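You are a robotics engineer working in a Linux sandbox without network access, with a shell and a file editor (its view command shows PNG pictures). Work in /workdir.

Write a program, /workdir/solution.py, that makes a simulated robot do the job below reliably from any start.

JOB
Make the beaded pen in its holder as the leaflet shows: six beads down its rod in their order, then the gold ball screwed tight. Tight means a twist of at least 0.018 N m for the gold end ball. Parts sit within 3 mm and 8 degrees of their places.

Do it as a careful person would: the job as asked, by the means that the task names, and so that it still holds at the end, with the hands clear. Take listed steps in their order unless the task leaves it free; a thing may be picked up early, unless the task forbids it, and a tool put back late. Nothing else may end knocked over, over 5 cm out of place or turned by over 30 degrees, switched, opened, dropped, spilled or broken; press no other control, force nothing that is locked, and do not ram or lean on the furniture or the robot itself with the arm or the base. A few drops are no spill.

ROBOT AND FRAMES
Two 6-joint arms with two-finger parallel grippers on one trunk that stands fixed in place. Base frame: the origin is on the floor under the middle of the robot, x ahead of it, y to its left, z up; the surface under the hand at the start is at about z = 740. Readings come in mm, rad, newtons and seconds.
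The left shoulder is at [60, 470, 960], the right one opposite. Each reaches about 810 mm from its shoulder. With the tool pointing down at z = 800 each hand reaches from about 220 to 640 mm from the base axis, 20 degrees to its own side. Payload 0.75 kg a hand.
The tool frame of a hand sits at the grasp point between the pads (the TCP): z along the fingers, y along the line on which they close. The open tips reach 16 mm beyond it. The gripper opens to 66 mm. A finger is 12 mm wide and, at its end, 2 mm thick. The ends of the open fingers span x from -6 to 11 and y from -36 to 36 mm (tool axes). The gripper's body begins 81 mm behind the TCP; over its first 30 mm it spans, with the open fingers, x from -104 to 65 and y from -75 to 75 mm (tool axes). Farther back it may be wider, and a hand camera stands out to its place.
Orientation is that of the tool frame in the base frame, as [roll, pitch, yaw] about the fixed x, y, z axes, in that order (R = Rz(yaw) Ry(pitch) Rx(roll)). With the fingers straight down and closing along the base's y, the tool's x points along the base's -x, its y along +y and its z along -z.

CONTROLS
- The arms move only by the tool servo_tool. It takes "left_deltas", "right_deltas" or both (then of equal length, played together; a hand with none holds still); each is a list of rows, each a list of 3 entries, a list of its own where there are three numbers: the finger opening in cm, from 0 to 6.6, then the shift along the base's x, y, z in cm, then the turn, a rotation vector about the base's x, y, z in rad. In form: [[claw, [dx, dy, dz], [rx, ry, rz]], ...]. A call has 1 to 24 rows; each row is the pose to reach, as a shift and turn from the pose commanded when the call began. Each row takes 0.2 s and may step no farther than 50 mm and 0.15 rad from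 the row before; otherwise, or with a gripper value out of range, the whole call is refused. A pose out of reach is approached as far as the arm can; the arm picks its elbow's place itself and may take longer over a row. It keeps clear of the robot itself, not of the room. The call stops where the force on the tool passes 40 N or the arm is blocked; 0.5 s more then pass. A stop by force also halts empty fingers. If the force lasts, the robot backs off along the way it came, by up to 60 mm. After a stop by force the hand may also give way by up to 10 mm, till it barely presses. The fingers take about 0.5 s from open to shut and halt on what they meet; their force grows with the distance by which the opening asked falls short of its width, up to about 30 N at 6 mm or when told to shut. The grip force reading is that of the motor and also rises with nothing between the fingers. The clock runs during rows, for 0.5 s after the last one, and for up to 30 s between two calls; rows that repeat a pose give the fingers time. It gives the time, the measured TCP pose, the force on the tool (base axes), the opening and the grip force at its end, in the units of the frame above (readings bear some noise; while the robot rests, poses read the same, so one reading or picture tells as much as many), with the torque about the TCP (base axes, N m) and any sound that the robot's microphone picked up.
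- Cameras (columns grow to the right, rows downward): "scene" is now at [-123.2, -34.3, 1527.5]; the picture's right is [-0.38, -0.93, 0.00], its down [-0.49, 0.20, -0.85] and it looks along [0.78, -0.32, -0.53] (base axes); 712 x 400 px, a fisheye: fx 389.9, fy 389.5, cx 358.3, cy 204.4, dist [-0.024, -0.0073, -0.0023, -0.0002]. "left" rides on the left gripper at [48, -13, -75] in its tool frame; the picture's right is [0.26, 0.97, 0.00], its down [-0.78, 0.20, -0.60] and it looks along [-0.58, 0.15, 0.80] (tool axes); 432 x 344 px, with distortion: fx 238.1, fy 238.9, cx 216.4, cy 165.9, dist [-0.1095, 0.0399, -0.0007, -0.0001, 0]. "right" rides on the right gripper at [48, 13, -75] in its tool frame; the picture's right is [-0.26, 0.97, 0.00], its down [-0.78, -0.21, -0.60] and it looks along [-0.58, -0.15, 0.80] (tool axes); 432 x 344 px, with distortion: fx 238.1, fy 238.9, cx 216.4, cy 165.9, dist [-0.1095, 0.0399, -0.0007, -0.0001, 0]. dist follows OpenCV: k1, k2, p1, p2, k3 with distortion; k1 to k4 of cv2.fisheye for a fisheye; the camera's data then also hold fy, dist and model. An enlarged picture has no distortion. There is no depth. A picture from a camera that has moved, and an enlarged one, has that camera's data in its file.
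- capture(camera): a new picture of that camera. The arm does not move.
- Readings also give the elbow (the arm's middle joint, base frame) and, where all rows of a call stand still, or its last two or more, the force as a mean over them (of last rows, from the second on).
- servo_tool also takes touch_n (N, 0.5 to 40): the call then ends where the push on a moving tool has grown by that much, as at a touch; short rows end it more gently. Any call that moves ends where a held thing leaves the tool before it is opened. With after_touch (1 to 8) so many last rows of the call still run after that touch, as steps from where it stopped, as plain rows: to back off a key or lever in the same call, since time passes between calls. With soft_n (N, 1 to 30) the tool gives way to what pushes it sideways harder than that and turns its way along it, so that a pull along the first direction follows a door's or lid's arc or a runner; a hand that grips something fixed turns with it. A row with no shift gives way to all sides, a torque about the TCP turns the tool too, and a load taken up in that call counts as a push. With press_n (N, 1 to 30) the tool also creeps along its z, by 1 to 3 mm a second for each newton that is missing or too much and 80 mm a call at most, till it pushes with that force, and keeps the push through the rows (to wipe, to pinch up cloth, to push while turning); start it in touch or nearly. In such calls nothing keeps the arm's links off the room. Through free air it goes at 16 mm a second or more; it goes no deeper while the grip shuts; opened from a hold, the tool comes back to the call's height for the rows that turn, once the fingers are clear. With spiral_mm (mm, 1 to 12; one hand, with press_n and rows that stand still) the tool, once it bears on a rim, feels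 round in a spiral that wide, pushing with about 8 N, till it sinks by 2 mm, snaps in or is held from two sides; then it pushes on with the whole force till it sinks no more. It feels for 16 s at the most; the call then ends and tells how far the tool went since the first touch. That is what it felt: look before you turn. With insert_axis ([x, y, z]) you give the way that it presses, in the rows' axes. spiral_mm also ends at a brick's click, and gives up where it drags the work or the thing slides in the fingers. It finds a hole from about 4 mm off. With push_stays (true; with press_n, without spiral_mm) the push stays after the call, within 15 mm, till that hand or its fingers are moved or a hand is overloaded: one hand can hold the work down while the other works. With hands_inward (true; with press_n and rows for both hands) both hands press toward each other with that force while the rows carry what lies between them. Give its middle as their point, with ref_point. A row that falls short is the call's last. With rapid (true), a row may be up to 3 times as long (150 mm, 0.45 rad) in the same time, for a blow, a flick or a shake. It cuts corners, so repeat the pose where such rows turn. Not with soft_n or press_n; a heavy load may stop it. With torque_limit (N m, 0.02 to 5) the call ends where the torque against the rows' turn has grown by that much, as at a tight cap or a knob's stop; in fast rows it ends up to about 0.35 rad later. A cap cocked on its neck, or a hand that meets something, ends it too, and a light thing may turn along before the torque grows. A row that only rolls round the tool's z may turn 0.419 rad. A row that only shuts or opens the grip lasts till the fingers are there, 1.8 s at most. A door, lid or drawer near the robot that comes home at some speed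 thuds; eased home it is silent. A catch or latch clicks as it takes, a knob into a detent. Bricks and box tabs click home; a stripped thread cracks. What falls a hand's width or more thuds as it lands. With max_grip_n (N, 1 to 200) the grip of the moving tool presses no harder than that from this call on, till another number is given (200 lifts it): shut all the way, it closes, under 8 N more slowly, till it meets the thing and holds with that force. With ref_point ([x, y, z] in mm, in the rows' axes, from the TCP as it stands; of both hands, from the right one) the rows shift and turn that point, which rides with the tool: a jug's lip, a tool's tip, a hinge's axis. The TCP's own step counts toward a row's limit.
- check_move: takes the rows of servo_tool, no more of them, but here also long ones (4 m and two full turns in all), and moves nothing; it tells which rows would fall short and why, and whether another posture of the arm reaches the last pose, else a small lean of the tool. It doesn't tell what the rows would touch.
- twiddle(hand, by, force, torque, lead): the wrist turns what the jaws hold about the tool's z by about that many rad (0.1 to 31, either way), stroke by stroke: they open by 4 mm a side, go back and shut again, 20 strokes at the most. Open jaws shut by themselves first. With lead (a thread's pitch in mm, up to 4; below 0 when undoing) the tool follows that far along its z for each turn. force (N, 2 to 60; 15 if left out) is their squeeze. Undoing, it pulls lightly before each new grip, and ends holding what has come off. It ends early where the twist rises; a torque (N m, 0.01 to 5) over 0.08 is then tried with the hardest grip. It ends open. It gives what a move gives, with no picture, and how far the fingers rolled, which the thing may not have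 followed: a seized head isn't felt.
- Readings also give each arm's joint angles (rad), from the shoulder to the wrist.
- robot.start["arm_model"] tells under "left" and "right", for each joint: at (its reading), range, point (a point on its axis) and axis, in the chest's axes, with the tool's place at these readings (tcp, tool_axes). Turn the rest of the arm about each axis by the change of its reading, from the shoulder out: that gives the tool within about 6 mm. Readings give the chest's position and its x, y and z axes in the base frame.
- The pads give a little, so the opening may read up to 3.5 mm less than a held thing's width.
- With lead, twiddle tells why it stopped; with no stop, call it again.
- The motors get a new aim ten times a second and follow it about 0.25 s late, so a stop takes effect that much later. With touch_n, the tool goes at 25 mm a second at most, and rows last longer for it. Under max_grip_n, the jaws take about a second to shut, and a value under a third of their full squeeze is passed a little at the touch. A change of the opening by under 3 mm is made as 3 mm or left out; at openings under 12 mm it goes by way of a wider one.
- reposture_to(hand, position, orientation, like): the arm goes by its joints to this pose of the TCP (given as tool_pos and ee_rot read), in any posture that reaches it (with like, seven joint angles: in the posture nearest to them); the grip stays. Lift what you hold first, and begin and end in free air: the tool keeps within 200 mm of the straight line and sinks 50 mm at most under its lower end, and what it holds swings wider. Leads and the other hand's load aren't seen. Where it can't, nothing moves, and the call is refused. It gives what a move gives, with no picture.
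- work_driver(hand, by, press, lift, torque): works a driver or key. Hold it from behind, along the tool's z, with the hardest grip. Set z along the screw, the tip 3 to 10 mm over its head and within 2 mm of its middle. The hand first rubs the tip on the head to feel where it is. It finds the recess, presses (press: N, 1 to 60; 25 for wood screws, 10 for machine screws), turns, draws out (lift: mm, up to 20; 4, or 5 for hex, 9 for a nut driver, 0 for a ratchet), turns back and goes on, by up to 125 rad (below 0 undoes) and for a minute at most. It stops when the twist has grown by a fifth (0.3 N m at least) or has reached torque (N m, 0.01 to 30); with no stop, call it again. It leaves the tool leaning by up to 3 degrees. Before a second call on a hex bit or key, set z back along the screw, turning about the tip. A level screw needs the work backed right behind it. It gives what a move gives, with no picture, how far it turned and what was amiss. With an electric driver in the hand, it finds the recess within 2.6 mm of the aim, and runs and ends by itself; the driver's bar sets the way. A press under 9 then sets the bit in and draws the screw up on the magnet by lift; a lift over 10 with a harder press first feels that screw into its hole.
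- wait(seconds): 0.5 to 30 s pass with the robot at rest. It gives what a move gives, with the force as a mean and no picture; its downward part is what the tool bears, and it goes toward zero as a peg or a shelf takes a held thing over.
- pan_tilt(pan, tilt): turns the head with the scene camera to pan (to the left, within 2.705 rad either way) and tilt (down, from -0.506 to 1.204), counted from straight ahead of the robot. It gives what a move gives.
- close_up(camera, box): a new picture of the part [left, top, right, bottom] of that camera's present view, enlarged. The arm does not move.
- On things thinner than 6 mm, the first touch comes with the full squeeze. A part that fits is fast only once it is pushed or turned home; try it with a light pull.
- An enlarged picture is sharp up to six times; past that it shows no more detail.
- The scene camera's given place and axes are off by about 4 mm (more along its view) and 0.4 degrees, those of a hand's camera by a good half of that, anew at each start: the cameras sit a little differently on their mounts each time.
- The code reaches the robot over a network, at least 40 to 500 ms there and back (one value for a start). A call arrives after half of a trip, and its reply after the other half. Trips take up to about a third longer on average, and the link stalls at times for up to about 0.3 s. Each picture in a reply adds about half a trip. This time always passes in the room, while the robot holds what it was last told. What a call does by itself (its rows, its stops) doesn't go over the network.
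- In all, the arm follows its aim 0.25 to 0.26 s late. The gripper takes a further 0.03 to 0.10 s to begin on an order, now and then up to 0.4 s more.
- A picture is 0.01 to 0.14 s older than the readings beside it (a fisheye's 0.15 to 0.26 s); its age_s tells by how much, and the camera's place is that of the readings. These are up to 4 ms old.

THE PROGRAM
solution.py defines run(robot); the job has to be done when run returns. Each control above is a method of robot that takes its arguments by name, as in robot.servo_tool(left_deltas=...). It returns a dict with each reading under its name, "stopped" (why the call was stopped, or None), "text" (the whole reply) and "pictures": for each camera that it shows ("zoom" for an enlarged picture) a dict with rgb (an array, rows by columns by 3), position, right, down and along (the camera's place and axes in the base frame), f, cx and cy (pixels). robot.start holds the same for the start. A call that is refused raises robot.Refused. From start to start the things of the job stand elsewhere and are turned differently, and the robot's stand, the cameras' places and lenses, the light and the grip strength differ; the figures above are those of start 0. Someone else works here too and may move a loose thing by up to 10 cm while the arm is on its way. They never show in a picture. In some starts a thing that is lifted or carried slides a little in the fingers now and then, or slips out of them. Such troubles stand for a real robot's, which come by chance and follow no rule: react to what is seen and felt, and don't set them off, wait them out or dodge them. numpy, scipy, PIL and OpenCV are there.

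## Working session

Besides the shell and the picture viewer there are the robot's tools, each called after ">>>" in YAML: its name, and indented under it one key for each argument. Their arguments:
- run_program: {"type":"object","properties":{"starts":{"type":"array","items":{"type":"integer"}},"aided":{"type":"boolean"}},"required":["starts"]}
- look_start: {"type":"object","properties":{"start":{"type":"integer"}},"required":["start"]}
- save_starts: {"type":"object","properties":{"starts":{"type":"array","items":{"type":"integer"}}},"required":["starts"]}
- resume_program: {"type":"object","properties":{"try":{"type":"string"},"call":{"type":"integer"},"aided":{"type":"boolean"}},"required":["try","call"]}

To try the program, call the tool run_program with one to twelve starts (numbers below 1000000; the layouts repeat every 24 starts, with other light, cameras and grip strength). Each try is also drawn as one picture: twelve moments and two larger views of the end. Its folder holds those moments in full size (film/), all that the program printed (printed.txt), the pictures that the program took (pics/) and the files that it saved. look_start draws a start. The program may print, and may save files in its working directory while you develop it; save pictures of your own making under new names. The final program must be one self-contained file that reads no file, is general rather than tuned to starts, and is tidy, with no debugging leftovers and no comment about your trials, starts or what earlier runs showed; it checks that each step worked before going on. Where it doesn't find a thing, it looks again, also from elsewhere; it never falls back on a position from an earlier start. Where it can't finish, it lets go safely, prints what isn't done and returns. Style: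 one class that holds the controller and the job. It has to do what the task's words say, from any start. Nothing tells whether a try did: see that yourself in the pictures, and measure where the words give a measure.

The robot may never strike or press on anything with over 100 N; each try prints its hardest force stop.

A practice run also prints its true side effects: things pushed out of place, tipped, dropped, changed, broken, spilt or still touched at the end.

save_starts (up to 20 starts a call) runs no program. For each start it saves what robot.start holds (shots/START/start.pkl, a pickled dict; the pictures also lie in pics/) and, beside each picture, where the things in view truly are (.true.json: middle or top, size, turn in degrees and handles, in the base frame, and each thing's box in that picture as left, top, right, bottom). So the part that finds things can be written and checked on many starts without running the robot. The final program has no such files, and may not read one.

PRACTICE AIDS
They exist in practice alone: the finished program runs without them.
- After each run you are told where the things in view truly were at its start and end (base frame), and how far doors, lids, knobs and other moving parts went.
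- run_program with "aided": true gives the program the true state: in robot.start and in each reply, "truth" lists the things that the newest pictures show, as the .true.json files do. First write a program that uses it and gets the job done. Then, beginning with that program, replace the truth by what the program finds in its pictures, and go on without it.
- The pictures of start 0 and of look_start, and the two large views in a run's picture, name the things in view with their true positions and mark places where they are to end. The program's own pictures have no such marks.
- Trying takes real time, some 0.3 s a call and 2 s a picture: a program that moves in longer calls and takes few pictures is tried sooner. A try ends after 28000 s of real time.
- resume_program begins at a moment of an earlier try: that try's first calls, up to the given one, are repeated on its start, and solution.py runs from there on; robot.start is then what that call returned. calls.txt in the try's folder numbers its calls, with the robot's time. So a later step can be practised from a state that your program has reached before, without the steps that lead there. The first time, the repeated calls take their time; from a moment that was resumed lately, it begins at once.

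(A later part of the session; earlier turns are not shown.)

View /workdir/runs/054_start254/film.png

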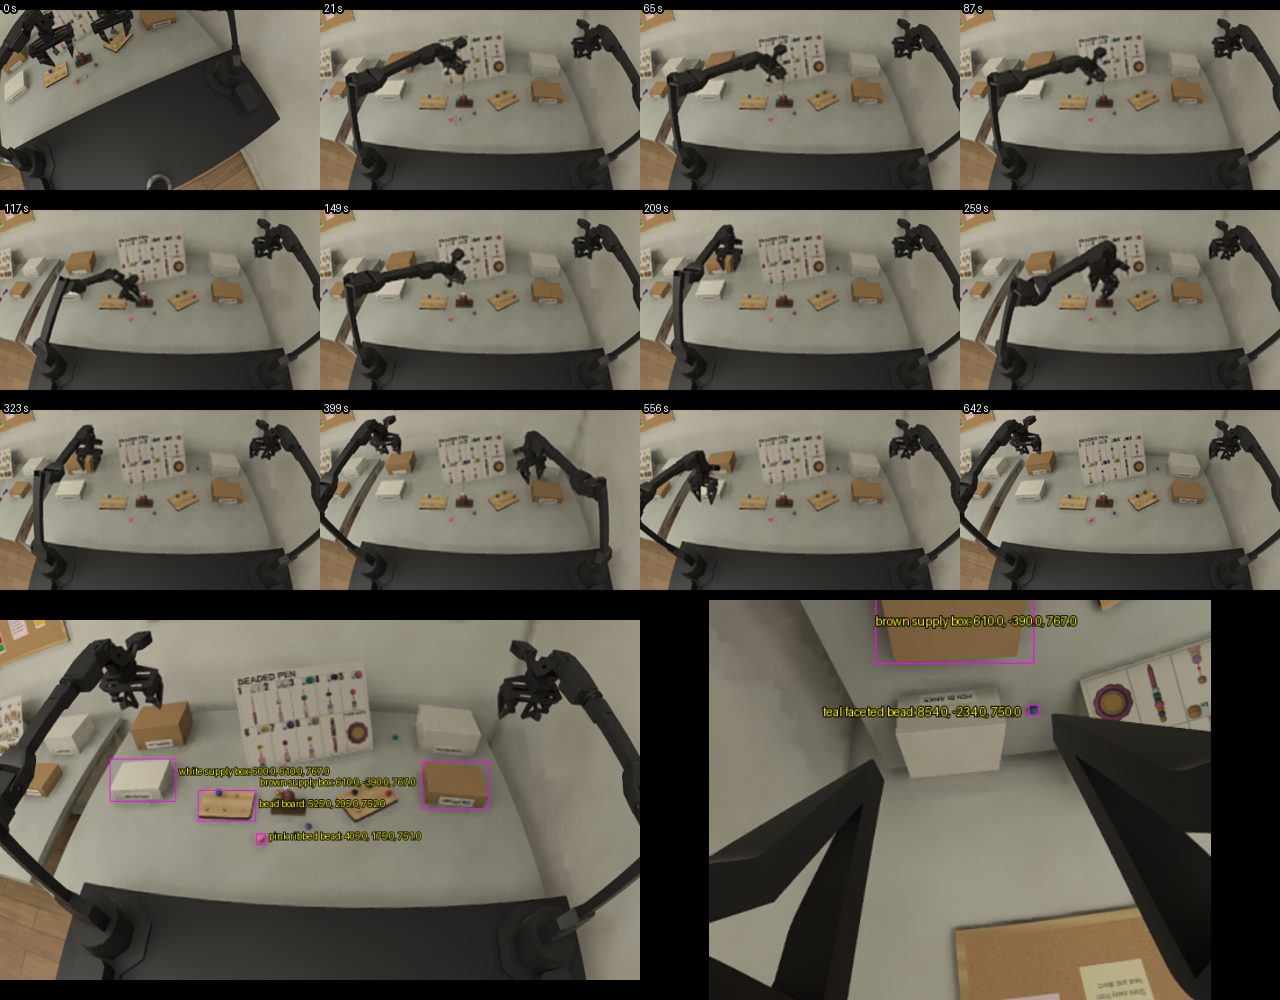

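```bash
cd /workdir; sed -n 420,860p solution.py
```

```text
        weights = merits * np.exp(-0.5 * ((offsets - (x @ J.T)[..., None]) / (ease * width)) ** 2)
    best = (weights.max(2).sum(1) - 0.5 * (x - rest) ** 2 @ stiffness / width**2).argmax()
    return x[best], weights[best].max(1)


def mouth(part, centre, axis, radius=MOUTH_RADIUS):
    """Points on the rim of the hole at the end to which the axis points."""
    t = np.arange(24)[:, None] * np.pi / 12
    a = unit(np.cross(axis, [0.3, 0.9, 0.1]))[..., None, :]
    axis = axis[..., None, :]
    return centre + axis * part.half + radius * (a * np.cos(t) + np.cross(axis, a) * np.sin(t))


def candidates(pic, part, centre, span, R=None, depth=0.2, least=0.1):
    """The likeliest places of a part within span of the line of sight to centre, the best first.

    Its distance may differ by the share depth. Without its axes R the part is sought as a ball.
    """
    scale = 2.5
    view = facing(pic, centre, scale, span + 16)
    field, like = grain(view, 0.008), likeness(view["tone"], part) * view["clear"]
    points, normals = CIRCLE * part.size * scale, CIRCLE
    if R is not None:
        points, normals = outline(view, centre + part.vertices @ R.T, 90)
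        points = project(view, points) - view["cx"]
    area, found = within(view, span * scale), []
    for zoom in np.exp(np.linspace(-depth, depth, 2 * int(np.ceil(depth / 0.05)) + 1)):
        k = int(np.abs(points).max() * zoom)
        inside = np.zeros((2 * k + 1,) * 2, np.float32)
        cv2.fillConvexPoly(inside, np.int32(np.round(0.8 * zoom * points + k)), 1)
        merit = match(field, points * zoom, normals, 1 / 90) * cv2.filter2D(like, -1, inside / inside.sum()) * area
        _, top, _, u = cv2.minMaxLoc(merit)
        found.append((top, view["position"] + ray(view, u) * view["f"] / scale / zoom))
    return [place for top, place in sorted(found, key=lambda f: -f[0]) if top > least]


def fit(pic, part, centre, R, freedom=0.3):
    """Moves the part's model until its silhouette and the rim of its hole lie on the picture's edges.

    score and hole tell which share of the two lies on an edge; freedom is how far R may be wrong.
    """
    scale = pic["f"] / ((centre - pic["position"]) @ pic["along"])
    first = centre, R
    for reach, draws in ((1.6, 60), (1.0, 60), (0.4, 1)):
        points, normals = outline(pic, centre + part.vertices @ R.T, 72)
        steps = edges(pic, project(pic, points), normals, max(reach * scale, 2), part)
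        toward = R[:, 2] @ unit(pic["position"] - centre)
        if toward < -0.3 or toward > 0.3 and part is not PARTS[BALL]:
            rim, rim_normals = outline(pic, mouth(part, centre, R[:, 2] * np.sign(toward)), 24)
            steps = np.concatenate([steps, edges(pic, project(pic, rim), rim_normals, max(reach * scale / 2, 2))], 1)
            points, normals = np.r_[points, rim], np.r_[normals, rim_normals]
        stiffness, rest = 0.5 / np.repeat([15, freedom], 3) ** 2, np.r_[first[0] - centre, rotvec(first[1] @ R.T)]
        x, good = consensus(leverage(pic, points, normals, centre), *steps, 0.2 + 0.05 * (1 + reach) * scale,
                            stiffness, rest, draws)
        centre, R = centre + x[:3], Rotation.from_rotvec(x[3:]).as_matrix() @ R
    seen = visible(pic, project(pic, points[:72]))
    seen = seen / max(seen.sum(), 30)
    colour = likeness(sample(pic["tone"], project(pic, centre + 0.7 * (points[:72] - centre))), part) @ seen
    score = (0.7 * good[:72] @ seen + 0.3 * good[:72].mean()) * min(colour / 0.33, 1)
    return Record(centre=centre, R=R, axis=R[:, 2], score=score, hole=good[72:].sum() / 24)


def convincing(seen):
    """Whether a fit is good enough to go by; a clear hole makes up for a faint silhouette."""
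    return seen.score + 0.25 * max(seen.hole - 0.45, 0) > 0.35


def hole_direction(pic, part, centre):
    """The direction from the part's middle in which the rim of a hole shows best."""
    k = np.arange(5000) + 0.5
    z = 1 - k / 2500
    axes = np.c_[np.sqrt(1 - z * z) * np.cos(k * 2.39996), np.sqrt(1 - z * z) * np.sin(k * 2.39996), z]
    axes = axes[axes @ unit(pic["position"] - centre) > 0.3]
    light = np.log(pic["tone"].mean(2))
    rings = [project(pic, mouth(part, centre, axes, MOUTH_RADIUS + more)) for more in (-0.4, 0.4, 1.0)]
    inner, outer, beyond = (sample(light, ring) for ring in rings)
    contrast = np.sqrt(np.abs(inner - outer) + 0.01) - np.sqrt(np.abs(beyond - outer) + 0.01)
    return axes[(contrast * visible(pic, rings[2])).mean(1).argmax()]


def track(pic, part, centre, R, span, freedom=0.3):
    """The pose of a part that should lie within span of centre, turned about as R; None if it doesn't show."""
    starts = candidates(pic, part, centre, span, R, depth=span / np.linalg.norm(centre - pic["position"]))
    fits = [fit(pic, part, start, R, freedom=freedom) for start in (centre, *starts[:2])]
    best = max(fits, key=lambda f: f.score + f.hole)
    return best if convincing(best) and np.linalg.norm(best.centre - centre) < span + 3 else None


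def round_about(direction):
    return unit(np.c_[CIRCLE[::15], np.full(6, 3)]) @ frame(direction).T


def recognise(pic, part, centre, span, axis=UP):
    """The pose of a part within span of centre, whichever way it is turned; None if it doesn't show."""
    starts = candidates(pic, part, centre, span, frame(axis))[:3] + candidates(pic, part, centre, span)[:2]
    if not starts:
        return None
    spins = [turn("z", a) for a in ((0, 0.26, 0.52) if part.sides == 8 else (0,))]

    def merit(f):
        """A hole that shows counts for a pose; a bead's hole that should show and doesn't counts against it."""
        due = np.interp(abs(f.axis @ unit(pic["position"] - f.centre)), (0.3, 0.5), (0, part is not PARTS[BALL]))
        return f.score + max(f.hole - 0.3, due * (f.hole - 0.3)) + 0.1 * (f.axis @ axis > 0.96)

    def best_fit(middles, axes, *rivals):
        fits = [fit(pic, part, m, frame(a) @ spin) for m, a, spin in product(middles, axes, spins)]
        return max([*rivals, *fits], key=merit)

    best = best_fit(starts, [axis])
    if best.score < 0.55 or best.hole < 0.5:
        middle = best.centre if best.score > 0.4 else starts[0]
        for guess in (-hole_direction(pic, part, middle), *round_about(axis), *np.c_[CIRCLE[::8], np.zeros(12)]):
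            best = best_fit([middle, *candidates(pic, part, middle, 6, frame(guess))[:1]], [guess], best)
        best = best_fit([best.centre], round_about(best.axis), best)
    return best if convincing(best) else None


def last_bead(pic, centre, span):
    """The middle of the bead that tops the full stack, or None if it doesn't show within span of centre."""
    seen = track(pic, PARTS[LAST_BEAD], centre, np.eye(3), span, freedom=0.05)
    return seen.centre if seen else None


def rod_merit(view, r, length, slant):
    """For each place, how much it looks like the round, glinting top of a grey bar that hangs from it at this slant."""
    field, light = grain(view, 0.014), cv2.GaussianBlur(np.log(view["tone"].min(2)), (0, 0), 0.15 * r)
    ring = np.zeros((2 * int(r) + 1,) * 2, np.uint8)
    glint = light - cv2.dilate(light, cv2.circle(ring, (int(r),) * 2, int(0.75 * r), 1))
    glint = np.clip(cv2.dilate(glint * view["clear"], np.ones((7, 7))) / 0.15, 0, 1)
    cap = np.array([(np.cos(a), -np.sin(a)) for a in np.linspace(0.3, np.pi - 0.3, 15)])
    top = match(field, cap * r, cap, 0.7 / 15) + 0.8 * glint
    shaft, beyond = np.arange(0, length), np.arange(-4.5 * r, -1.3 * r)
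    weights = np.r_[np.full(len(shaft), 1 / len(shaft)), np.full(len(beyond), -0.5 / len(beyond))]
    grey, merits = likeness(view["tone"], STEEL), []
    for down, right in ((np.array([np.sin(a), np.cos(a)]), np.array([np.cos(a), -np.sin(a)])) for a in slant):
        line, normals = np.r_[shaft, beyond][:, None] * down, np.tile(right, (len(weights), 1))
        sides = [match(field, line + s * r * right, normals, weights) for s in (-1, 1)]
        body = cv2.filter2D(grey, -1, stencil(line[:len(shaft)], weights[:len(shaft), None]))
        merits.append(np.minimum(*sides) + 0.3 * sum(sides) + 0.5 * body + top)
    return np.max(merits, 0), slant[np.argmax(merits, 0)]


def sight_rod(pic, tip, axis, bare, span):
    """The rod's bare end within span of tip, or None if it doesn't show.

    Gives the line of sight to the middle of its round top and the normal of the plane through camera and rod.
    """
    scale, r = 5.0, 5.0 * ROD_RADIUS
    length = scale * min(bare - 2.5, 40) * np.sin(angle(axis, unit(tip - pic["position"])))
    view = facing(pic, tip - ROD_RADIUS * axis, scale, span + 15, axis)
    merits, slants = rod_merit(view, r, min(length, 70), np.linspace(-0.2, 0.2, 9))
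    _, merit, _, (column, row) = cv2.minMaxLoc(merits * within(view, span * scale))
    top, slant = view["position"] + ray(view, (column, row)) * view["f"] / scale, slants[row, column]
    view = facing(pic, top, scale, length / scale + 4, -view["down"])
    u = np.array([view["cx"], view["cy"]], float)
    for reach, run in ((0.7, min(length, 90)), (0.6, length), (0.4, length)):
        down, right = np.array([np.sin(slant), np.cos(slant)]), np.array([np.cos(slant), -np.sin(slant)])
        t = np.arange(0, run, 2.0)
        middle, normals = u + t[:, None] * down, np.tile(right, (len(t), 1))
        sides = [edges(view, middle + s * r * right, s * normals, reach * scale) for s in (-1, 1)]
        (a, b), merits = np.stack(sides, 1)[..., :1]
        merits = np.sqrt(merits.prod(0)) * visible(view, middle)[:, None] / (1 + ((a + b) / 2.5) ** 4)
        x, _ = consensus(np.c_[np.ones(len(t)), t], (b - a) / 2, merits, 0.18 * reach * scale, np.array([0.01, 100]), 0)
        u, slant = u + x[0] * right, slant + x[1]
    sight = ray(view, u)
    normal = unit(np.cross(sight, ray(view, u + 50 * np.array([np.sin(slant), np.cos(slant)]))))
    sighting = Record(origin=pic["position"], sight=sight, normal=normal, length=length / scale, merit=merit)
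    return sighting if merit > 1.7 else None


def locate_rod(sightings, tip, axis, doubt):
    """The tip and direction of the rod that fit the sightings, given a guess that is doubt mm unsure."""
    rows, wanted = list(np.eye(3) / doubt), list((tip - ROD_RADIUS * axis) / doubt)
    spread = (np.eye(3) - np.outer(axis, axis)) / 0.06**2
    for s in sightings:
        for direction, error in ((s.normal, 0.2), (np.cross(s.normal, s.sight), 0.6)):
            rows.append(direction / error)
            wanted.append(direction @ s.origin / error)
        spread += np.outer(s.normal, s.normal) * (s.length / 0.2) ** 2
    middle = np.linalg.lstsq(np.array(rows), np.array(wanted), rcond=None)[0]
    found = np.linalg.eigh(spread)[1][:, 0]
    found *= np.sign(found @ axis)
    return middle + ROD_RADIUS * found, found, np.abs(np.array(rows) @ middle - wanted)[3:].max()


def board_misfits(before, after, held):
    """How many mm2 round a lifted part disagree with its board having stayed, and with it having come along."""
    first, last = (p + R @ held.centre for p, R in (before["tool"], after["tool"]))
    x, y = np.meshgrid(*[np.arange(-45.0, 46)] * 2)
    board, hues = np.dstack([x, y, np.full_like(x, BOARD_TOP - PEDESTAL_TOP - held.part.half)]), []
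    for pic, centre, anchor in ((before, first, first), (after, last, first), (after, last, last)):
        places = anchor + board
        u = project(pic, places)
        tone = sample(pic["tone"], u)
        beside = np.linalg.norm(np.cross(unit(places - pic["position"]), centre - pic["position"]), axis=2)
        seen = visible(pic, u) & (beside > held.part.radius + 3) & (tone.mean(2) > 0.35)
        hues.append(np.where(seen, (tone[..., 0] - tone[..., 2]) / tone.sum(2), np.nan))
    change = np.abs(np.array(hues[1:]) - hues[0])
    return (change[:, np.isfinite(change.sum(0))] > 0.08).sum(1)


def finger_correction(pics, openings):
    """Shift and turn that lay the finger models on their silhouettes, and the share of points that then fit."""
    shift, R = np.zeros(3), np.eye(3)
    for reach in (6, 4, 2.5, 1.5, 1, 0.6, 0.6):
        J, off, weights = [], [], []
        for (pic, opening), side in product(zip(pics, openings), (-1, 1)):
            corners = (finger_corners(side, opening, 40) - GRIP_POINT) @ R.T + GRIP_POINT + shift
            points, normals = outline(pic, corners, 150)
            near = points[:, 2] - shift[2] > -10
            points, normals, scale = points[near], normals[near], pic["f"] / 100
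            u, s = project(pic, points), np.arange(-reach * scale, reach * scale, 0.25)
            light = sample(pic["tone"].mean(2), u[:, None] + s[:, None] * normals[:, None])
            rise = gaussian_filter1d(light, 4, order=1)
            J.append(leverage(pic, points, normals, GRIP_POINT + shift) / scale)
            off.append(s[rise.argmax(1)] / scale)
            weights.append((rise.max(1) > 0.007) * visible(pic, u))
        x, good = consensus(np.concatenate(J), np.concatenate(off)[:, None], np.concatenate(weights)[:, None],
                            reach / 4, np.repeat([0.002, 150 * reach**4], 3), np.r_[-shift, -rotvec(R)])
        shift, R = shift + x[:3], Rotation.from_rotvec(x[3:]).as_matrix() @ R
    return shift, R, good.mean()


def from_above(pics, z, colour):
    """A map of a colour over the table at height z, and the place of each of its 2 mm cells."""
    x, y = np.meshgrid(np.arange(250, 780, 2.0), np.arange(-480, 560, 2.0))
    places = np.dstack([x, y, np.full_like(x, z)])
    like, count = np.zeros(x.shape, np.float32), np.full(x.shape, 1e-3, np.float32)
    for pic in pics:
        u = project(pic, places)
        clear = sample(pic["clear"], u, cv2.BORDER_CONSTANT)
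        like += clear * sample(likeness(pic["tone"], colour), u)
        count += clear
    return np.minimum(like / count / 0.6, 1), places


def rectangles(pics, z, colour, size, count):
    """Middle and yaw of up to count rectangles of that colour and size that lie at height z."""
    like, places = from_above(pics, z, colour)
    k = int(np.hypot(*size) / 4) + 8
    x, y = np.meshgrid(*[np.arange(-k, k + 1) * 2.0] * 2)
    yaws, merits = np.radians(np.arange(-90, 90, 2)), []
    for yaw in yaws:
        out = np.maximum(np.abs(x * np.cos(yaw) + y * np.sin(yaw)) - size[0] / 2,
                         np.abs(y * np.cos(yaw) - x * np.sin(yaw)) - size[1] / 2)
        inside, border = (out < 0) * (1 + 3 * (out > -8)), (out > 0) & (out < 8)
        merits.append(cv2.filter2D(like, -1, np.float32(inside / inside.sum() - border / border.sum())))
    merit, best = np.max(merits, 0), np.argmax(merits, 0)
    found = []
    for _ in range(count):
        _, top, _, (column, row) = cv2.minMaxLoc(merit)
        if top > 0.55:
            found.append(Record(middle=places[row, column], yaw=yaws[best[row, column]], merit=top))
        merit[np.linalg.norm(places - places[row, column], axis=2) < min(size)] = 0
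    return found


def scatter(pic, centre, span):
    """Places round the centre where a bead or the ball may lie, each as a line of sight with its merit."""
    scale = 1.3
    view = facing(pic, centre, scale, span)
    field, sights = grain(view, 0.008), ray(view, pixels(view))
    radii = 7 * 1.06 ** np.arange(20)
    rings = np.array([match(field, CIRCLE * r, CIRCLE, 1 / 90) for r in radii])
    rings = np.maximum(rings, np.maximum(np.roll(rings, 1, 0), np.roll(rings, -1, 0)))
    places = at_height(view["position"], sights, BOARD_TOP)
    on_table = (places[..., 0] > 250) & (places[..., 0] < 730) & (sights[..., 2] < 0)
    pixels_per_mm = view["f"] / np.linalg.norm(places - view["position"], axis=2)
    found = []
    for name, part in {**PARTS, **SPARES}.items():
        index = np.clip(np.round(np.log(part.size * pixels_per_mm / 7) / np.log(1.06)), 1, 18).astype(int)
        like = cv2.blur(likeness(view["tone"], part) * view["clear"], (int(1.3 * scale * part.size),) * 2)
        merit = np.take_along_axis(rings, index[None], 0)[0] * like * on_table
        peaks = np.argwhere((merit > 0.25) & (merit == cv2.dilate(merit, np.ones((21, 21)))))
        found += [Record(merit=merit[i, j], name=name, origin=view["position"], sight=sights[i, j]) for i, j in peaks]
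    return found


# ---------------------------------------------------------------- the robot and its job

class PenMaker:
    """Works with one arm at a time. A step that fails raises RuntimeError; the job then looks again and retries."""

    def __init__(self, robot):
        self.robot, self.reading = robot, robot.start
        self.troubles = RuntimeError, ValueError, cv2.error, robot.Refused
        self.views = dict(robot.start["pictures"])
        self.whites = {camera: [] for camera in self.views}
        self.arms = {}
        for hand in SIDE:
            self.arm = self.arms[hand] = Record(hand=hand, opening=66.0, parked=False, synced=False, rod=None,
                                                sag=JOINT_SAG, drag=JOINT_DRAG, way=np.zeros(6), skew=np.eye(3),
                                                held=None)
            self.arm.given = self.pose()[1].T @ camera_axes(self.views[hand])
            self.arm.mount = CAMERA_POINT[hand], self.arm.given
        self.pen, self.boards, self.items, self.blocks = None, [], {}, []
        self.done, self.misses, self.tried, self.heights, self.brought = [], [], [], [], None

    # Moving

    def joints(self):
        return np.delete(self.reading[self.arm.hand + "_joint angles"], 2)

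    def pose(self):
        """The tool's place and axes. The skew is what the readings are known to miss of the hand's true lean."""
        R = Rotation.from_euler("xyz", self.reading[self.arm.hand + "_ee_rot"]).as_matrix()
        return np.array(self.reading[self.arm.hand + "_tool_pos"]), self.arm.skew @ R

    def where(self, point):
        p, R = self.pose()
        return p + R @ point

    def solve(self, point, place, R):
        """Joint angles that bring a point of the tool to the place, with the tool's axes as R."""
        q = inverse(self.arm.hand, place - R @ point, self.arm.skew.T @ R, slack=1)
        if q is None:
            raise RuntimeError("a pose is out of reach")
        return q

    def play(self, steps, **options):
        """Runs the arm through pairs of joint aims and opening, one pair a row."""
        arm = self.arm
        arm.parked = False
        for first in range(0, len(steps), 24):
            p0, R0, _ = forward(arm.hand, arm.aim)
            rows = []
            for aim, opening in steps[first:first + 24]:
                p, R, _ = forward(arm.hand, aim)
                rows.append([opening / 10, ((p - p0) / 10).tolist(), rotvec(R @ R0.T).tolist()])
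            self.reading = self.robot.servo_tool(**{arm.hand + "_deltas": rows}, **options)
            arm.aim, arm.opening = aim, opening
            if self.reading["stopped"] or any("out of reach" in key for key in self.reading):
                arm.aim, arm.synced = self.joints() - arm.sag, False
                raise RuntimeError(f"the {arm.hand} arm stopped short: {self.reading['stopped']}")

    def paced(self, aims, pace):
        """Steps of at most pace mm that lead through the joint aims."""
        aims = [self.arm.aim, *aims]
        qs = np.concatenate([np.linspace(a, b, 20) for a, b in zip(aims, aims[1:])])
        poses = [forward(self.arm.hand, q) for q in qs]
        cost = [max(np.linalg.norm(b[0] - a[0]) / pace, np.linalg.norm(rotvec(b[1] @ a[1].T)) / 0.135, 1e-9)
                for a, b in zip(poses, poses[1:])]
        run = np.concatenate([[0], np.cumsum(cost)])
        marks = np.linspace(0, run[-1], int(run[-1]) + 2)[1:]
        return [(np.array([np.interp(mark, run, joint) for joint in qs.T]), self.arm.opening) for mark in marks]

    def move(self, goal, pace=15, free=True):
        """Takes the joints to the goal, allowing for sag and drag; a move through free air refines both."""
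        arm, start = self.arm, self.joints()
        way = np.sign(goal - start) * (np.abs(goal - start) > 0.0012)
        steps = self.paced([np.where(way, q - arm.sag + way * arm.drag, arm.aim) for q in (start, goal)], pace)
        self.play(steps + steps[-1:])
        if free:
            beyond, far = (self.joints() - goal) * np.abs(way), np.abs(goal - start).max() > 0.25
            turned_back = (way != arm.way) & (not far)
            sag = arm.sag + beyond * np.where(turned_back | far, 0.35, 0.55)
            arm.sag = np.clip(sag, JOINT_SAG - SAG_SPREAD, JOINT_SAG + SAG_SPREAD)
            arm.drag = np.clip(arm.drag - 0.25 * turned_back * way * beyond, 0.4 * JOINT_DRAG, 2 * JOINT_DRAG)
        arm.way = np.where(way, way, arm.way)

    def reach(self, point, place, R, sideways=2.0, upward=2.5):
        """Brings a point of the tool to the place. Each move scatters a little, so it may take several."""
        for _ in range(6):
            self.move(self.solve(point, place, R))
            off = self.where(point) - place
            if np.linalg.norm(off[:2]) < sideways and abs(off[2]) < upward:
                return
            if angle(self.pose()[1][:, 2], R[:, 2]) < 0.012:
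                R = self.pose()[1]

    def lower(self, point, top, R, depths, give=5):
        """Lowers a point of the tool to one depth below top after the other, till the arm gives by so many mm."""
        for depth in depths:
            self.move(self.solve(point, top - depth * UP, R), pace=5, free=False)
            if depth - (top - self.where(point))[2] > give:
                return

    def rolling(self, to, opening, start=None):
        """Steps that turn nothing but the wrist roll."""
        start = self.arm.aim[5] if start is None else start
        rolls = np.linspace(start, to, int(abs(to - start) / 0.4) + 2)[1:]
        return [(np.append(self.arm.aim[:5], roll), opening) for roll in rolls]

    def set_fingers(self, opening, **options):
        self.play([(self.arm.aim, opening)], **options)

    def let_go(self):
        """Stops pressing, and then opens."""
        arm = self.arm
        self.play(self.paced([self.joints() - arm.sag], 15))
        self.set_fingers(2 * arm.held.part.radius + 14 if arm.held else 30)
        arm.held = None

    def holds(self):
        return self.arm.held is not None and self.reading[self.arm.hand + "_opening"] > 5

    def room(self, hand, q, opening):
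        """The least distance of the whole hand from anything on the table."""
        p, R, _ = forward(hand, q)
        spheres = np.vstack([finger_spheres(opening), body_spheres(hand)])
        return gap(placed(spheres, p - self.misreading(hand), R), self.blocks)

    def route(self, start, goal):
        """Joint angles that lead from above the start to above the goal, clear of everything.

        A held part keeps as low as is safe, so that it won't bounce far if it slips.
        """
        hand = self.arm.hand
        for height in range(980, 1101, 30):
            high = np.linspace(raised(hand, start, height), raised(hand, goal, height), 15)
            if min(self.room(hand, q, 66) for q in high) > 30:
                break
        if not self.arm.held:
            return high
        lanes = np.linspace(np.linspace(levelled(hand, start, 850), levelled(hand, goal, 850), 15), high, 7)
        lowest = [next((k for k in range(6) if self.room(hand, lanes[k, i], 30) > 45), 6) for i in range(15)]
        return lanes[maximum_filter1d(lowest, 3), range(15)]

    def travel(self, goal, opening=None):
        """Goes straight up, across, and straight down to the goal."""
        arm = self.arm
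        steps = self.paced(self.route(self.joints(), goal) - arm.sag, 24 if arm.held else 42)
        self.play(steps[:-1] + [(steps[-1][0], arm.opening if opening is None else opening)])
        self.move(goal, pace=36)

    def park(self):
        """Takes the arm out of the scene camera's view, and makes sure that its aim is known."""
        arm = self.arm
        if not arm.parked and self.blocks:
            self.travel(PARKED)
        if not arm.synced:
            p, R, _ = forward(arm.hand, PARKED)
            self.reading = self.robot.reposture_to(hand=arm.hand, position=p.tolist(),
                                                   orientation=Rotation.from_matrix(R).as_euler("xyz").tolist(),
                                                   like=np.insert(PARKED, 2, 0).tolist())
            arm.aim, arm.sag, arm.drag, arm.synced = PARKED, JOINT_SAG, JOINT_DRAG, True
        arm.parked, arm.skew = True, np.eye(3)

    def use(self, hand):
        if hand != self.arm.hand:
            self.park()
```

```bash
cd /workdir; sed -n 860,1386p solution.py
```

```text
            self.park()
            self.arm = self.arms[hand]

    # Looking

    def zoom(self, camera, view, centre, radius):
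        height, width = view["rgb"].shape[:2]
        half = min(radius * view["f"] / np.linalg.norm(centre - view["position"]), height / 2)
        u = np.clip(project(view, centre), half, [width - half, height - half])
        return self.robot.close_up(camera=camera, box=np.r_[u - half, u + half].tolist())["pictures"]["zoom"]

    def overlook(self, centre, radius):
        pic = self.zoom("scene", self.views["scene"], np.asarray(centre, float), radius)
        return develop(pic, self.whites["scene"])

    def look(self, centre, radius):
        """An enlarged picture from the working hand, with the tool's pose at that moment."""
        arm = self.arm
        pic = self.zoom(arm.hand, mounted(self.views[arm.hand], arm.mount, *self.pose()), centre, radius)
        R = Rotation.from_matrix(camera_axes(pic) @ arm.given.T).as_matrix()
        p, R = pic["position"] - R @ CAMERA_POINT[arm.hand], arm.skew @ R
        fingers = [p + finger_corners(side, self.reading[arm.hand + "_opening"], 60) @ R.T for side in (-1, 1)]
        return develop(dict(mounted(pic, arm.mount, p, R), tool=(p, R)), self.whites[arm.hand], fingers)

    def calibrate(self):
        """Finds how the hand's camera truly sits, from the silhouettes of the fingers."""
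        arm = self.arm
        for pitch in (0, 0.35, -0.35):
            self.move(PARKED + np.eye(6)[4] * pitch, pace=40)
            pics, openings = [], []
            for opening in (36, 16):
                self.set_fingers(opening)
                pic = self.look(self.where([3, 0, 5]), 32)
                pics.append(develop(mounted(pic, arm.mount, np.zeros(3), np.eye(3)), []))
                openings.append(self.reading[arm.hand + "_opening"])
            shift, R, share = finger_correction(pics, openings)
            if share > 0.6:
                arm.mount = (arm.mount[0] - shift - GRIP_POINT) @ R + GRIP_POINT, R.T @ arm.mount[1]
                return
        raise RuntimeError(f"the {arm.hand} camera doesn't show the fingers clearly")

    def find_pen(self):
        for pan, tilt in ((0.03, 0.85), (0.25, 0.75), (-0.2, 0.95)):
            self.reading = self.robot.pan_tilt(pan=pan, tilt=tilt)
            self.views["scene"] = self.robot.capture(camera="scene")["pictures"]["scene"]
            holders = rectangles([self.overlook(centre, 290) for centre in TILES], TABLE + 5, HOLDER, PLATE_SIZE, 1)
            if holders:
                self.pen = holders[0]
                return
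        raise RuntimeError("the pen's holder is nowhere to be seen")

    def on_pen(self, height):
        return np.append(self.pen.middle[:2], height)

    def surroundings(self):
        """Zones to keep out of: the robot's own base plate, the leaflet at the back and the boxes on both sides."""
        x, y, _ = self.pen.middle
        return [block((0, 0), 830, (380, 1300)), block((860, y), 1005, (300, 700)),
                *[block((x + 80, y + side * 560), 800, (260, 330)) for side in (-1, 1)]]

    def survey(self):
        """Maps the boards and the loose parts."""
        self.park()
        tiles = [self.overlook(centre, 290) for centre in TILES]
        self.boards = rectangles(tiles, BOARD_TOP, WOOD, BOARD_SIZE, 2)
        self.items = self.identify([spot for pic, centre in zip(tiles, TILES) for spot in scatter(pic, centre, 290)])
        pen = self.pen.middle
        self.blocks = [block(pen, TABLE, radius=2000), block(pen, TABLE + 5, PLATE_SIZE, self.pen.yaw),
                       block(pen, HOLDER_TOP, radius=20), block(pen, ROD_TOP + 14, radius=12), *self.surroundings()]
        for board in self.boards:
            self.blocks.append(block(board.middle, BOARD_TOP, BOARD_SIZE, board.yaw))
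            self.blocks += [block(peg, PEG_TOP, radius=5) for peg in pegs(board)]
        self.blocks += [block(item.place, item.place[2] + item.part.half + 1, radius=item.part.radius)
                        for item in self.items.values()]

    def identify(self, spots):
        """The likeliest place of each part that is still loose, from lines of sight to things that resemble one."""
        kept, items = [], {}
        for spot in sorted(spots, key=lambda s: -s.merit):
            spot.part = {**PARTS, **SPARES}[spot.name]
            spot.place, spot.axis = resting_place(spot, self.boards), UP
            if all(np.linalg.norm(across(spot.place - other.place, spot.sight)) > 12 for other in kept):
                kept.append(spot)
        pen = [self.on_pen(z) for z in range(HOLDER_TOP, COLLAR_TOP + int(stack_height(self.done)) + 5, 4)]
        for spot in kept:
            spot.merit *= 0.4 ** any(np.linalg.norm(across(p - spot.origin, spot.sight)) < 11 for p in pen)
            spot.merit *= 0.35 ** (gap(np.array([[*spot.place, 0]]), self.surroundings()) < 0)  # print, most likely
            spot.merit *= 0.5 ** sum(np.linalg.norm(spot.place - miss) < 15 for miss in self.misses)
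        for spot in sorted(kept, key=lambda s: -s.merit):
            if spot.merit > 0.16 and spot.name not in self.done:
                items.setdefault(spot.name, spot)
        return items

    def search(self, name):
        """Where a loose part lies. While the scene camera leaves doubt, the hands' cameras look over the table."""
        found = [self.items[name]] if name in self.items else []
        for hand, distance, waist in product(SIDE, (620, 400), (0.9, 0.55, 0.2)):
            if any(item.merit > 0.36 for item in found):
                break
            self.use(hand)
            self.arm.skew, heading = self.rod(hand)[1], SIDE[hand] * waist
            centre = np.append(SHOULDER[hand][:2], TABLE) + turn("z", heading)[:, 0] * distance
            R = leaning(heading, -0.3)
            self.travel(self.solve(GRIP_POINT, centre + R @ [220, 0, -194], R), opening=66)
            items = self.identify(scatter(self.look(centre, 190), centre, 190))
            if name in items:
                items[name].place = items[name].place + common_shift(items, self.items)
                found.append(items[name])
        if not found:
            raise RuntimeError(f"the {name} is nowhere to be seen")
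        return max(found, key=lambda item: item.merit)

    def is_on(self, name):
        """Whether the scene camera shows the part that was last brought to the rod in its place on the stack."""
        if self.brought != name:
            return False
        seat = self.on_pen(COLLAR_TOP + stack_height(self.done) + PARTS[name].half + 2 * (name == BALL))
        return bool(candidates(self.overlook(seat, 60), PARTS[name], seat, 7, np.eye(3), depth=0.01, least=0.2))

    # Picking up and setting down

    def rod(self, hand):
        """The rod's end and the hand's skew there, as that arm last measured them."""
        return self.arms[hand].rod or (self.on_pen(ROD_TOP), np.eye(3))

    def misreading(self, hand):
        """How far that arm's readings put things from where the map has them, as it showed at the rod."""
        return across(self.rod(hand)[0] - self.on_pen(ROD_TOP), UP)

    def over_rod(self, hand, axis, skewed=True):
        """Tool axes that hold a part's axis upright at the rod, and the elbow's bend there (0 if it can't be done).

        An arm with a straighter elbow moves less exactly.
        """
        tip, skew = self.rod(hand)
        lean = np.arctan2(-axis[0], -axis[2])
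        R = leaning(bearing(tip - SHOULDER[hand]), lean)
        R = swing(R @ axis, UP) @ R
        q = inverse(hand, tip + 20 * UP - R @ GRIP_POINT, skew.T @ R if skewed else R, slack=0.3)
        return R, q[2] if q is not None and 0.2 < lean < 0.95 and abs(axis[1]) < 0.3 else 0

    def plan_grasp(self, item):
        """The hand, tool axes and opening that have the most room round the part and suit what comes next."""
        part, plans = item.part, []
        foot = item.place[2] - part.half
        others = [b for b in self.blocks if b[-1] > foot + 1 and np.hypot(*(b[:2] - item.place[:2])) > 9]
        upright = abs(item.axis[2]) > 0.94
        headings = np.arange(72) * np.pi / 36 + bearing(item.axis)
        tilts = np.radians(((22, 27, 32, 37) if upright else (-36, -28, -15, 0, 15, 28, 36)) + (42, 47, 51, 55))
        for hand, heading, tilt in product(SIDE, headings, tilts):
            R, shift = leaning(heading, tilt), self.misreading(hand)
            p, axis = item.place - R @ GRIP_POINT, pointing_back(part, R.T @ item.axis)
            q, high = inverse(hand, p + shift, R, slack=0.9), inverse(hand, p + shift + HOVER * unit(UP - R[:, 2]), R)
            if q is None or high is None or abs(q[5] - high[5]) > 1:
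                continue
            lean, clear = np.arctan2(-axis[0], -axis[2]), gap(limb_spheres(hand, q) - [*shift, 0], self.blocks)
            if clear < -8:
                continue
            merit = np.interp(self.over_rod(hand, axis, skewed=False)[1], (0.68, 0.8, 1.05), (0, 6, 8))
            merit += np.interp(q[2], (0.47, 0.53, 0.75, 1), (-10, -3, 5, 7)) - 100 * max(q[1] - 1.16, 0)
            merit -= 40 * (inverse(hand, p + shift, R, slack=0.3) is None)  # at the very edge of the arm's range
            merit -= 4 * sum(hand == old.hand and angle(R[:, 2], old.R[:, 2]) < 0.3 for old in self.tried)
            merit -= 20 * max(lean - MOST_TILT, LEAST_TILT - lean, 0) * (abs(axis[1]) < 0.9) + 8 * (tilt > MOST_TILT)
            merit -= np.interp(abs(axis[1]), (0, 0.25, 0.35, 0.92, 1), (0, 4, 45, 45, 30))  # a grip askew or end to end
            merit -= 5 * abs(tilt - 0.56) * upright + 1.2 * abs(q[3]) + 0.5 * abs(q[5]) + 4 * max(0.6 - q[4], 0)
            merit -= 0.5 * max(18 - clear, 0) + 50 * (clear < 0)
            view = np.linspace([*item.place, part.size], [*(p + R @ CAMERA_POINT[hand]), 0], 12)[1:]
            merit += 0.8 * min(gap(view, others), 0)  # something hides the part from the camera
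            merit -= 0.3 * max(28 - min(self.room(hand, x, 40) for x in (high, raised(hand, high, 940))), 0)
            for margin in (7, 5, 3.5):
                opening = 2 * (part.radius + margin)
                free = min(gap(placed(finger_spheres(opening), p, R), others), 7)
                plans.append(Record(hand=hand, R=R, opening=opening,
                                    merit=merit + free + 2 * min(free - 2, 0) + 0.6 * margin))
        if not plans:
            self.misses.append(item.place)
            raise RuntimeError(f"the {item.name} is out of reach")
        return max(plans, key=lambda plan: plan.merit)

    def hover(self, part, place, axis, R, opening):
        """Travels to a place above the part and finds it from there; None if it isn't there."""
        self.travel(self.solve(GRIP_POINT, place + HOVER * unit(UP - R[:, 2]), R), opening)
        for span in (28, 50):
            seen = recognise(self.look(place, span + 16), part, place, span, axis)
            if seen:
                return seen
        return None

    def follow(self, part, seen, span):
        """Finds the part again, within span of where it was seen."""
        seen = track(self.look(seen.centre, 18 + span), part, seen.centre, seen.R, span)
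        if seen is None:
            raise RuntimeError("the part is no longer where it was seen")
        return seen

    def close_in(self, part, seen, point, R):
        """Brings a point of the tool to the part's middle in stages, looking after each; gives the part's pose."""
        for _ in range(5):
            off = (seen.centre - self.where(point)) @ self.pose()[1]
            if np.all(np.abs(off) < (1.6, 1.8, 2)):
                break
            rise = 18 if np.linalg.norm(off) > 30 else 0
            self.reach(point, seen.centre + rise * UP, R, 1.3 + rise / 8, 1.5 + rise / 6)
            seen = self.follow(part, seen, 5 + rise / 4)
        return seen

    def inspect(self, pic):
        """Updates how the held part sits in the fingers."""
        held, (p, R) = self.arm.held, pic["tool"]
        seen = None
        if self.reading[self.arm.hand + "_opening"] > 2 * held.part.half - 5:
            seen = track(pic, held.part, p + R @ held.centre, R @ held.R, 5)
            if seen is None or seen.score < 0.5 or seen.hole < 0.4 and held.part is not PARTS[BALL]:
                anew = recognise(pic, held.part, p + R @ held.centre, 10, R @ held.axis)
                if not seen or anew and (anew.score > seen.score + 0.15 or anew.hole > max(seen.hole + 0.2, 0.6)):
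                    seen = anew
        if seen is None:
            raise RuntimeError("the part isn't in the fingers")
        held.centre, held.R = R.T @ (seen.centre - p), R.T @ seen.R
        held.axis = pointing_back(held.part, held.R[:, 2])
        held.entry = held.centre - held.part.half * held.axis

    def pick(self, name):
        """Lifts a part. The grasp is planned anew if the part lies otherwise than it seemed from afar."""
        item = self.search(name)
        part = item.part
        for _ in range(4):
            plan = self.plan_grasp(item)
            self.tried.append(plan)
            self.use(plan.hand)
            place = item.place + self.misreading(plan.hand)
            seen = self.hover(part, place, item.axis, plan.R, plan.opening)
            if seen is None:
                self.misses.append(item.place)
                raise RuntimeError(f"the {name} isn't where it seemed to be")
            axis = seen.axis if part is PARTS[BALL] or seen.axis @ item.axis > 0 else -seen.axis
            off = across(seen.centre - place, UP)
            q = inverse(plan.hand, place + off - plan.R @ GRIP_POINT, plan.R, slack=0.5)
            if angle(axis, item.axis) > 0.33:
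                item.axis = axis
            elif np.linalg.norm(off) > 28 or q is None:
                item.place = item.place + off
            else:
                break
        height = -(part.vertices @ frame(item.axis)[2]).min() + 6 * (item.place[2] - part.half > BOARD_TOP + 1)
        tips = (finger_corners(1, 0, 0) * [1, 0, 1] - GRIP_POINT) @ plan.R[2]
        seen = self.close_in(part, seen, GRIP_POINT - plan.R[2] * max(2 - height - tips.min(), 0), plan.R)
        self.set_fingers(0, max_grip_n=20)
        p, R = self.pose()
        centre = R.T @ (seen.centre - p) * [1, 0, 1]
        self.arm.held = Record(part=part, centre=centre, R=R.T @ seen.R, axis=R.T @ seen.axis)
        self.lift(on_board=item.place[2] - part.half > TABLE + 1)
        self.inspect(self.look(self.where(GRIP_POINT), 24))
        self.tried = []

    def lift(self, on_board):
        """Lifts the held part; off a board it goes little by little, to see whether the board comes along."""
        p, R = self.pose()
        before = on_board and self.look(self.where(GRIP_POINT), 70)
        for rise in (10, 17, 26, 40) if on_board else (10, 40):
            self.move(self.solve(np.zeros(3), p + rise * UP, R), pace=rise / 2, free=not on_board)
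            if on_board:
                stayed, followed = board_misfits(before, self.look(self.where(GRIP_POINT), 70), self.arm.held)
                if stayed > 1.5 * followed + 150:
                    self.unjam(p, R)
                    raise RuntimeError("the part was jammed on a peg")

    def unjam(self, p, R):
        """Puts the part back with its board. The open fingers then bear on the board while the part works loose."""
        self.lower(np.zeros(3), p, R, (-4, 0, 3, 6), give=8)
        self.let_go()
        self.lower(np.zeros(3), p, R, range(6, 34, 4), give=8)
        self.reading = self.robot.wait(seconds=30)

    def set_down(self):
        """Stands the held part on a free place that both hands can reach, as upright as the hand can hold it.

        A part that will still lie is laid with its top toward an arm, which can then raise it further.
        """
        hand, held, plans = self.arm.hand, self.arm.held, []
        tilt = np.clip(np.arctan2(-held.axis[0], -held.axis[2]), LEAST_TILT, MOST_TILT)
        for x, y, heading in product(range(330, 500, 25), range(-200, 201, 25), np.arange(12) * np.pi / 6):
            place, R = np.array([x, y, TABLE + held.part.half]), leaning(heading, tilt)
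            q, high = (inverse(hand, place + rise * UP - R @ held.centre, R) for rise in (0, 35))
            if q is None or high is None or abs(q[5] - high[5]) > 1:
                continue
            free = gap(np.array([[x, y, TABLE + 2, 0]]), self.blocks[1:])
            clear = gap(placed(body_spheres(hand), place - R @ held.centre, R), self.blocks[1:])
            merit = min(free, 65) + min(clear, 30) + 5 * min(clear - 15, 0) - 0.12 * abs(y - 0.6 * self.pen.middle[1])
            merit += 30 * max(across(R @ held.axis, UP) @ unit(shoulder - place) for shoulder in SHOULDER.values())
            merit -= 8 * abs(q[3]) + 40 * max(0.6 - q[4], 0)
            plans.append(Record(merit=merit, high=high, place=place, R=R))
        if not plans:
            raise RuntimeError("there is no place to set the part down")
        self.arm.skew = np.eye(3)
        plan = max(plans, key=lambda plan: plan.merit)
        self.travel(plan.high)
        self.lower(held.centre, plan.place + 35 * UP, plan.R, range(10, 70, 4))
        self.let_go()

    # Threading and screwing

    def bare(self):
        return ROD_TOP - COLLAR_TOP - stack_height(self.done)

    def find_rod(self, tip, span):
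        """Sights the rod's end from two turns of the wrist; the rod's lean shows the hand's skew."""
        arm, sightings = self.arm, []
        roll = arm.aim[5]
        for by in (-0.8, 0.8, -0.4, 0.4, 0):
            self.play(self.rolling(roll + by, arm.opening))
            pic = self.look(tip - min(self.bare() / 2, 15) * UP, span + 22)
            sightings += filter(None, [sight_rod(pic, tip, UP, self.bare(), span)])
            for pair in combinations(sightings, 2):
                found, axis, misfit = locate_rod(pair, tip, UP, span)
                if misfit < 2.5 and np.linalg.norm(found - tip) < 1.5 * span:
                    self.play(self.rolling(roll, arm.opening))
                    level, p = swing(axis, UP) if self.bare() > 20 else np.eye(3), pic["tool"][0]
                    arm.skew = level @ arm.skew
                    arm.rod = p + level @ (found - p), arm.skew
                    return arm.rod[0]
        raise RuntimeError("the rod's end doesn't show")

    def find_stub(self, tip, span):
        """The rod's end above the full stack, where too little of the rod itself shows."""
        bead = last_bead(self.look(tip - STUB * UP, span + 16), tip - STUB * UP, span)
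        if bead is None:
            raise RuntimeError("the last bead doesn't show on the rod")
        return bead + STUB * UP

    def learn_rod(self):
        """Finds where the rod is for this arm, if it is within its reach."""
        for lean, least_bend in ((0.52, 0.9), (0.63, 0.9), (0.74, 0.9), (0.8, 0.6)):
            R, bend = self.over_rod(self.arm.hand, -turn("y", lean)[:, 2])
            if bend > least_bend:
                tip = self.on_pen(ROD_TOP)
                self.travel(self.solve(GRIP_POINT, tip + 40 * UP, R), opening=40)
                self.find_rod(tip, 32)
                return

    def threading_axes(self):
        """Tool axes that hold the held part upright at the rod, or None if this hand can't."""
        R, bend = self.over_rod(self.arm.hand, self.arm.held.axis)
        return R if bend > 0.6 else None

    def align(self, tip):
        """Brings the held part's hole just above the rod's end, which must stay in view; gives that end."""
        held = self.arm.held
        for more in (0, 2, 4):
            R = self.threading_axes()
            if R is None:
                raise RuntimeError("the part has turned in the fingers")
            below = R @ unit(across(-held.axis, unit(held.centre - self.arm.mount[0])))
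            clear = ((held.part.vertices @ held.R.T @ R.T @ below).max() + 4) / -below[2] - held.part.half + more
            self.reach(held.entry, tip + clear * UP, R, 1.5, 2)
            pic = self.look(tip + 8 * UP, 27)
            self.inspect(pic)
            if held.part is PARTS[BALL]:
                tip = self.find_stub(tip, 6)
            elif sighting := sight_rod(pic, tip, UP, self.bare(), 4):
                tip = locate_rod([sighting], tip, UP, 3)[0]
            else:
                continue
            if angle(R @ held.axis, UP) < 0.06:
                break
        return tip, R

    def is_seated(self, pic, sideways, upward):
        """Whether the last bead is right below the held ball, within these bounds."""
        seat = pic["tool"][0] + pic["tool"][1] @ self.arm.held.centre - SEATED * UP
        bead = last_bead(pic, seat, 6)
        return bead is not None and np.linalg.norm((seat - bead)[:2]) < sideways and (seat - bead)[2] < upward

    def is_caught(self, tip):
        """Whether the rod is inside the held part: a bead has sunk past its end, the ball sits square on the stack."""
        held = self.arm.held
        pic = self.look(self.where(held.entry), 30)
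        self.inspect(pic)
        if held.part is PARTS[BALL]:
            return self.is_seated(pic, 1.8, 1.2)
        went = self.where(held.centre) - held.part.half * UP - tip
        return np.linalg.norm(went[:2]) < 4.5 and went[2] < -8

    def withdraw(self):
        """Lifts the held part off the rod. A ball that brings the pen along is on after all, and is put back."""
        held, R = self.arm.held, self.pose()[1]
        top = np.append(self.where(held.entry)[:2], self.rod(self.arm.hand)[0][2] + 20)
        self.reach(held.entry, top, R, 4, 4)
        if held.part is PARTS[BALL] and self.is_seated(self.look(top, 30), 6, 5):
            self.lower(held.entry, top, R, (20, 24, 28))
            self.let_go()

    def thread(self):
        """Lowers the held part on to the rod, and lets go once the rod is inside it."""
        arm, held = self.arm, self.arm.held
        tip, arm.skew = self.rod(arm.hand)
        self.travel(self.solve(held.entry, tip + (20 if arm.rod else 32) * UP, self.threading_axes()))
        find, depths = self.find_rod, np.linspace(3, min(self.bare() - 5, 30), 4)
        if held.part is PARTS[BALL]:
            find, depths = self.find_stub, (2, 6)
        for ahead in (0, 0, 0, 1.7, -1.7, 0):
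            tip, R = self.align(find(tip, 12 if arm.rod else 35))
            top = tip + ahead * unit(across(R[:, 2], UP))
            self.reach(held.entry, top + 4 * UP, R, 0.9, 2.5)
            self.lower(held.entry, top, R, depths)
            if self.is_caught(tip):
                self.let_go()
            else:
                self.withdraw()
            if not arm.held:
                return
        raise RuntimeError("the part won't go on the rod")

    def put_on(self, name):
        """Takes the part to the rod; if it can't be threaded as it was picked up, it is first set down better."""
        for _ in range(5):
            self.survey()
            if self.is_on(name):
                return
            self.pick(name)
            if self.threading_axes() is None:
                self.set_down()
            else:
                self.brought = name
                self.thread()
        raise RuntimeError(f"the {name} doesn't get on to the rod")

    def stroke(self, by, back):
        """Takes the ball, turns it with the wrist roll alone, lets it go and rolls back."""
        arm = self.arm
        self.set_fingers(0, max_grip_n=TURNING_GRIP)
        if self.reading[arm.hand + "_opening"] < 12:
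            raise RuntimeError("the fingers have missed the ball")
        self.play(self.rolling(arm.aim[5] + SIDE[arm.hand] * by, 0))
        self.set_fingers(26)
        self.play(self.rolling(arm.aim[5] - SIDE[arm.hand] * back, 26))

    def is_tight(self, stroke):
        """Whether the ball is down on the last bead, and some 10 rad of strokes haven't got it any lower."""
        recent = 5 + round(10 / stroke)
        earlier, lately = np.median(self.heights[-recent:][:5]), np.median(self.heights[-5:])
        return len(self.heights) >= recent and earlier - 0.2 < lately < SCREWED + 1.5

    def tighten(self):
        """Turns the ball stroke by stroke, till the fingers only slip round it.

        The hand stands as upright as its reach allows; the more it leans, the shorter its strokes must be.
        """
        ball, plans = PARTS[BALL], list(product(np.arange(0.21, 0.8, 0.02), SIDE))
        tilt, hand = max(plans, key=lambda plan: min(self.over_rod(plan[1], -turn("y", plan[0])[:, 2])[1], 0.78))
        self.use(hand)
        tip, self.arm.skew = self.rod(hand)
        R = leaning(bearing(tip - SHOULDER[hand]), tilt)
        seen = self.hover(ball, tip + 4 * UP, UP, R, 26)
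        if seen is None:
            raise RuntimeError("the ball isn't on the rod")
        start, half = 0, min(0.25 / np.sin(tilt), 0.65)
        for _ in range(round(45 / half)):
            seen = self.close_in(ball, seen, SPIN_POINT, R @ turn("z", start))
            self.stroke(half - start, 2 * half)
            start, seen = -half, self.follow(ball, seen, 5)
            bead = self.find_stub(seen.centre - 3 * UP, 6) - STUB * UP
            self.heights.append(np.linalg.norm(seen.centre - bead))
            if self.is_tight(2 * half):
                return
        raise RuntimeError("the ball doesn't come tight")

    def fit(self, name):
        self.put_on(name)
        if name == BALL:
            self.tighten()

    # The job

    def persist(self, step, *args):
        """Runs a step; after each failure the hand is emptied and taken away, and the step is tried again."""
        for tries_left in range(7, -1, -1):
            try:
                return step(*args)
            except self.troubles as trouble:
                print("Setback:", trouble)
                self.clear_hand()
                if not tries_left:
                    raise RuntimeError(trouble) from None

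    def clear_hand(self):
        """Sets down whatever the hand still holds and parks it."""
        arm = self.arm
        for _ in range(4):
            try:
                if self.holds() and np.linalg.norm(self.where(GRIP_POINT) - self.rod(arm.hand)[0]) < 45:
                    self.withdraw()
                if self.holds():
                    self.set_down()
                elif arm.opening < 20:
                    self.let_go()
                return self.park()
            except self.troubles as trouble:
                print("Setback:", trouble)
                self.blocks.append(block(self.pose()[0], TABLE + 20, radius=20))
        raise RuntimeError(f"the {arm.hand} hand can't be cleared")

    def prepare(self):
        for self.arm in self.arms.values():
            self.park()
            self.calibrate()
            self.arm.parked = True
        self.find_pen()
        self.survey()
        for hand in SIDE:
            self.use(hand)
            self.persist(self.learn_rod)

    def make(self):
        try:
            self.prepare()
            for name in PARTS:
                self.persist(self.fit, name)
                self.done.append(name)
            self.park()
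            print("The pen is finished.")
        except self.troubles as trouble:
            print(f"Not done ({trouble}). Still to be fitted:", ", ".join(list(PARTS)[len(self.done):]))


def run(robot):
    PenMaker(robot).make()
```

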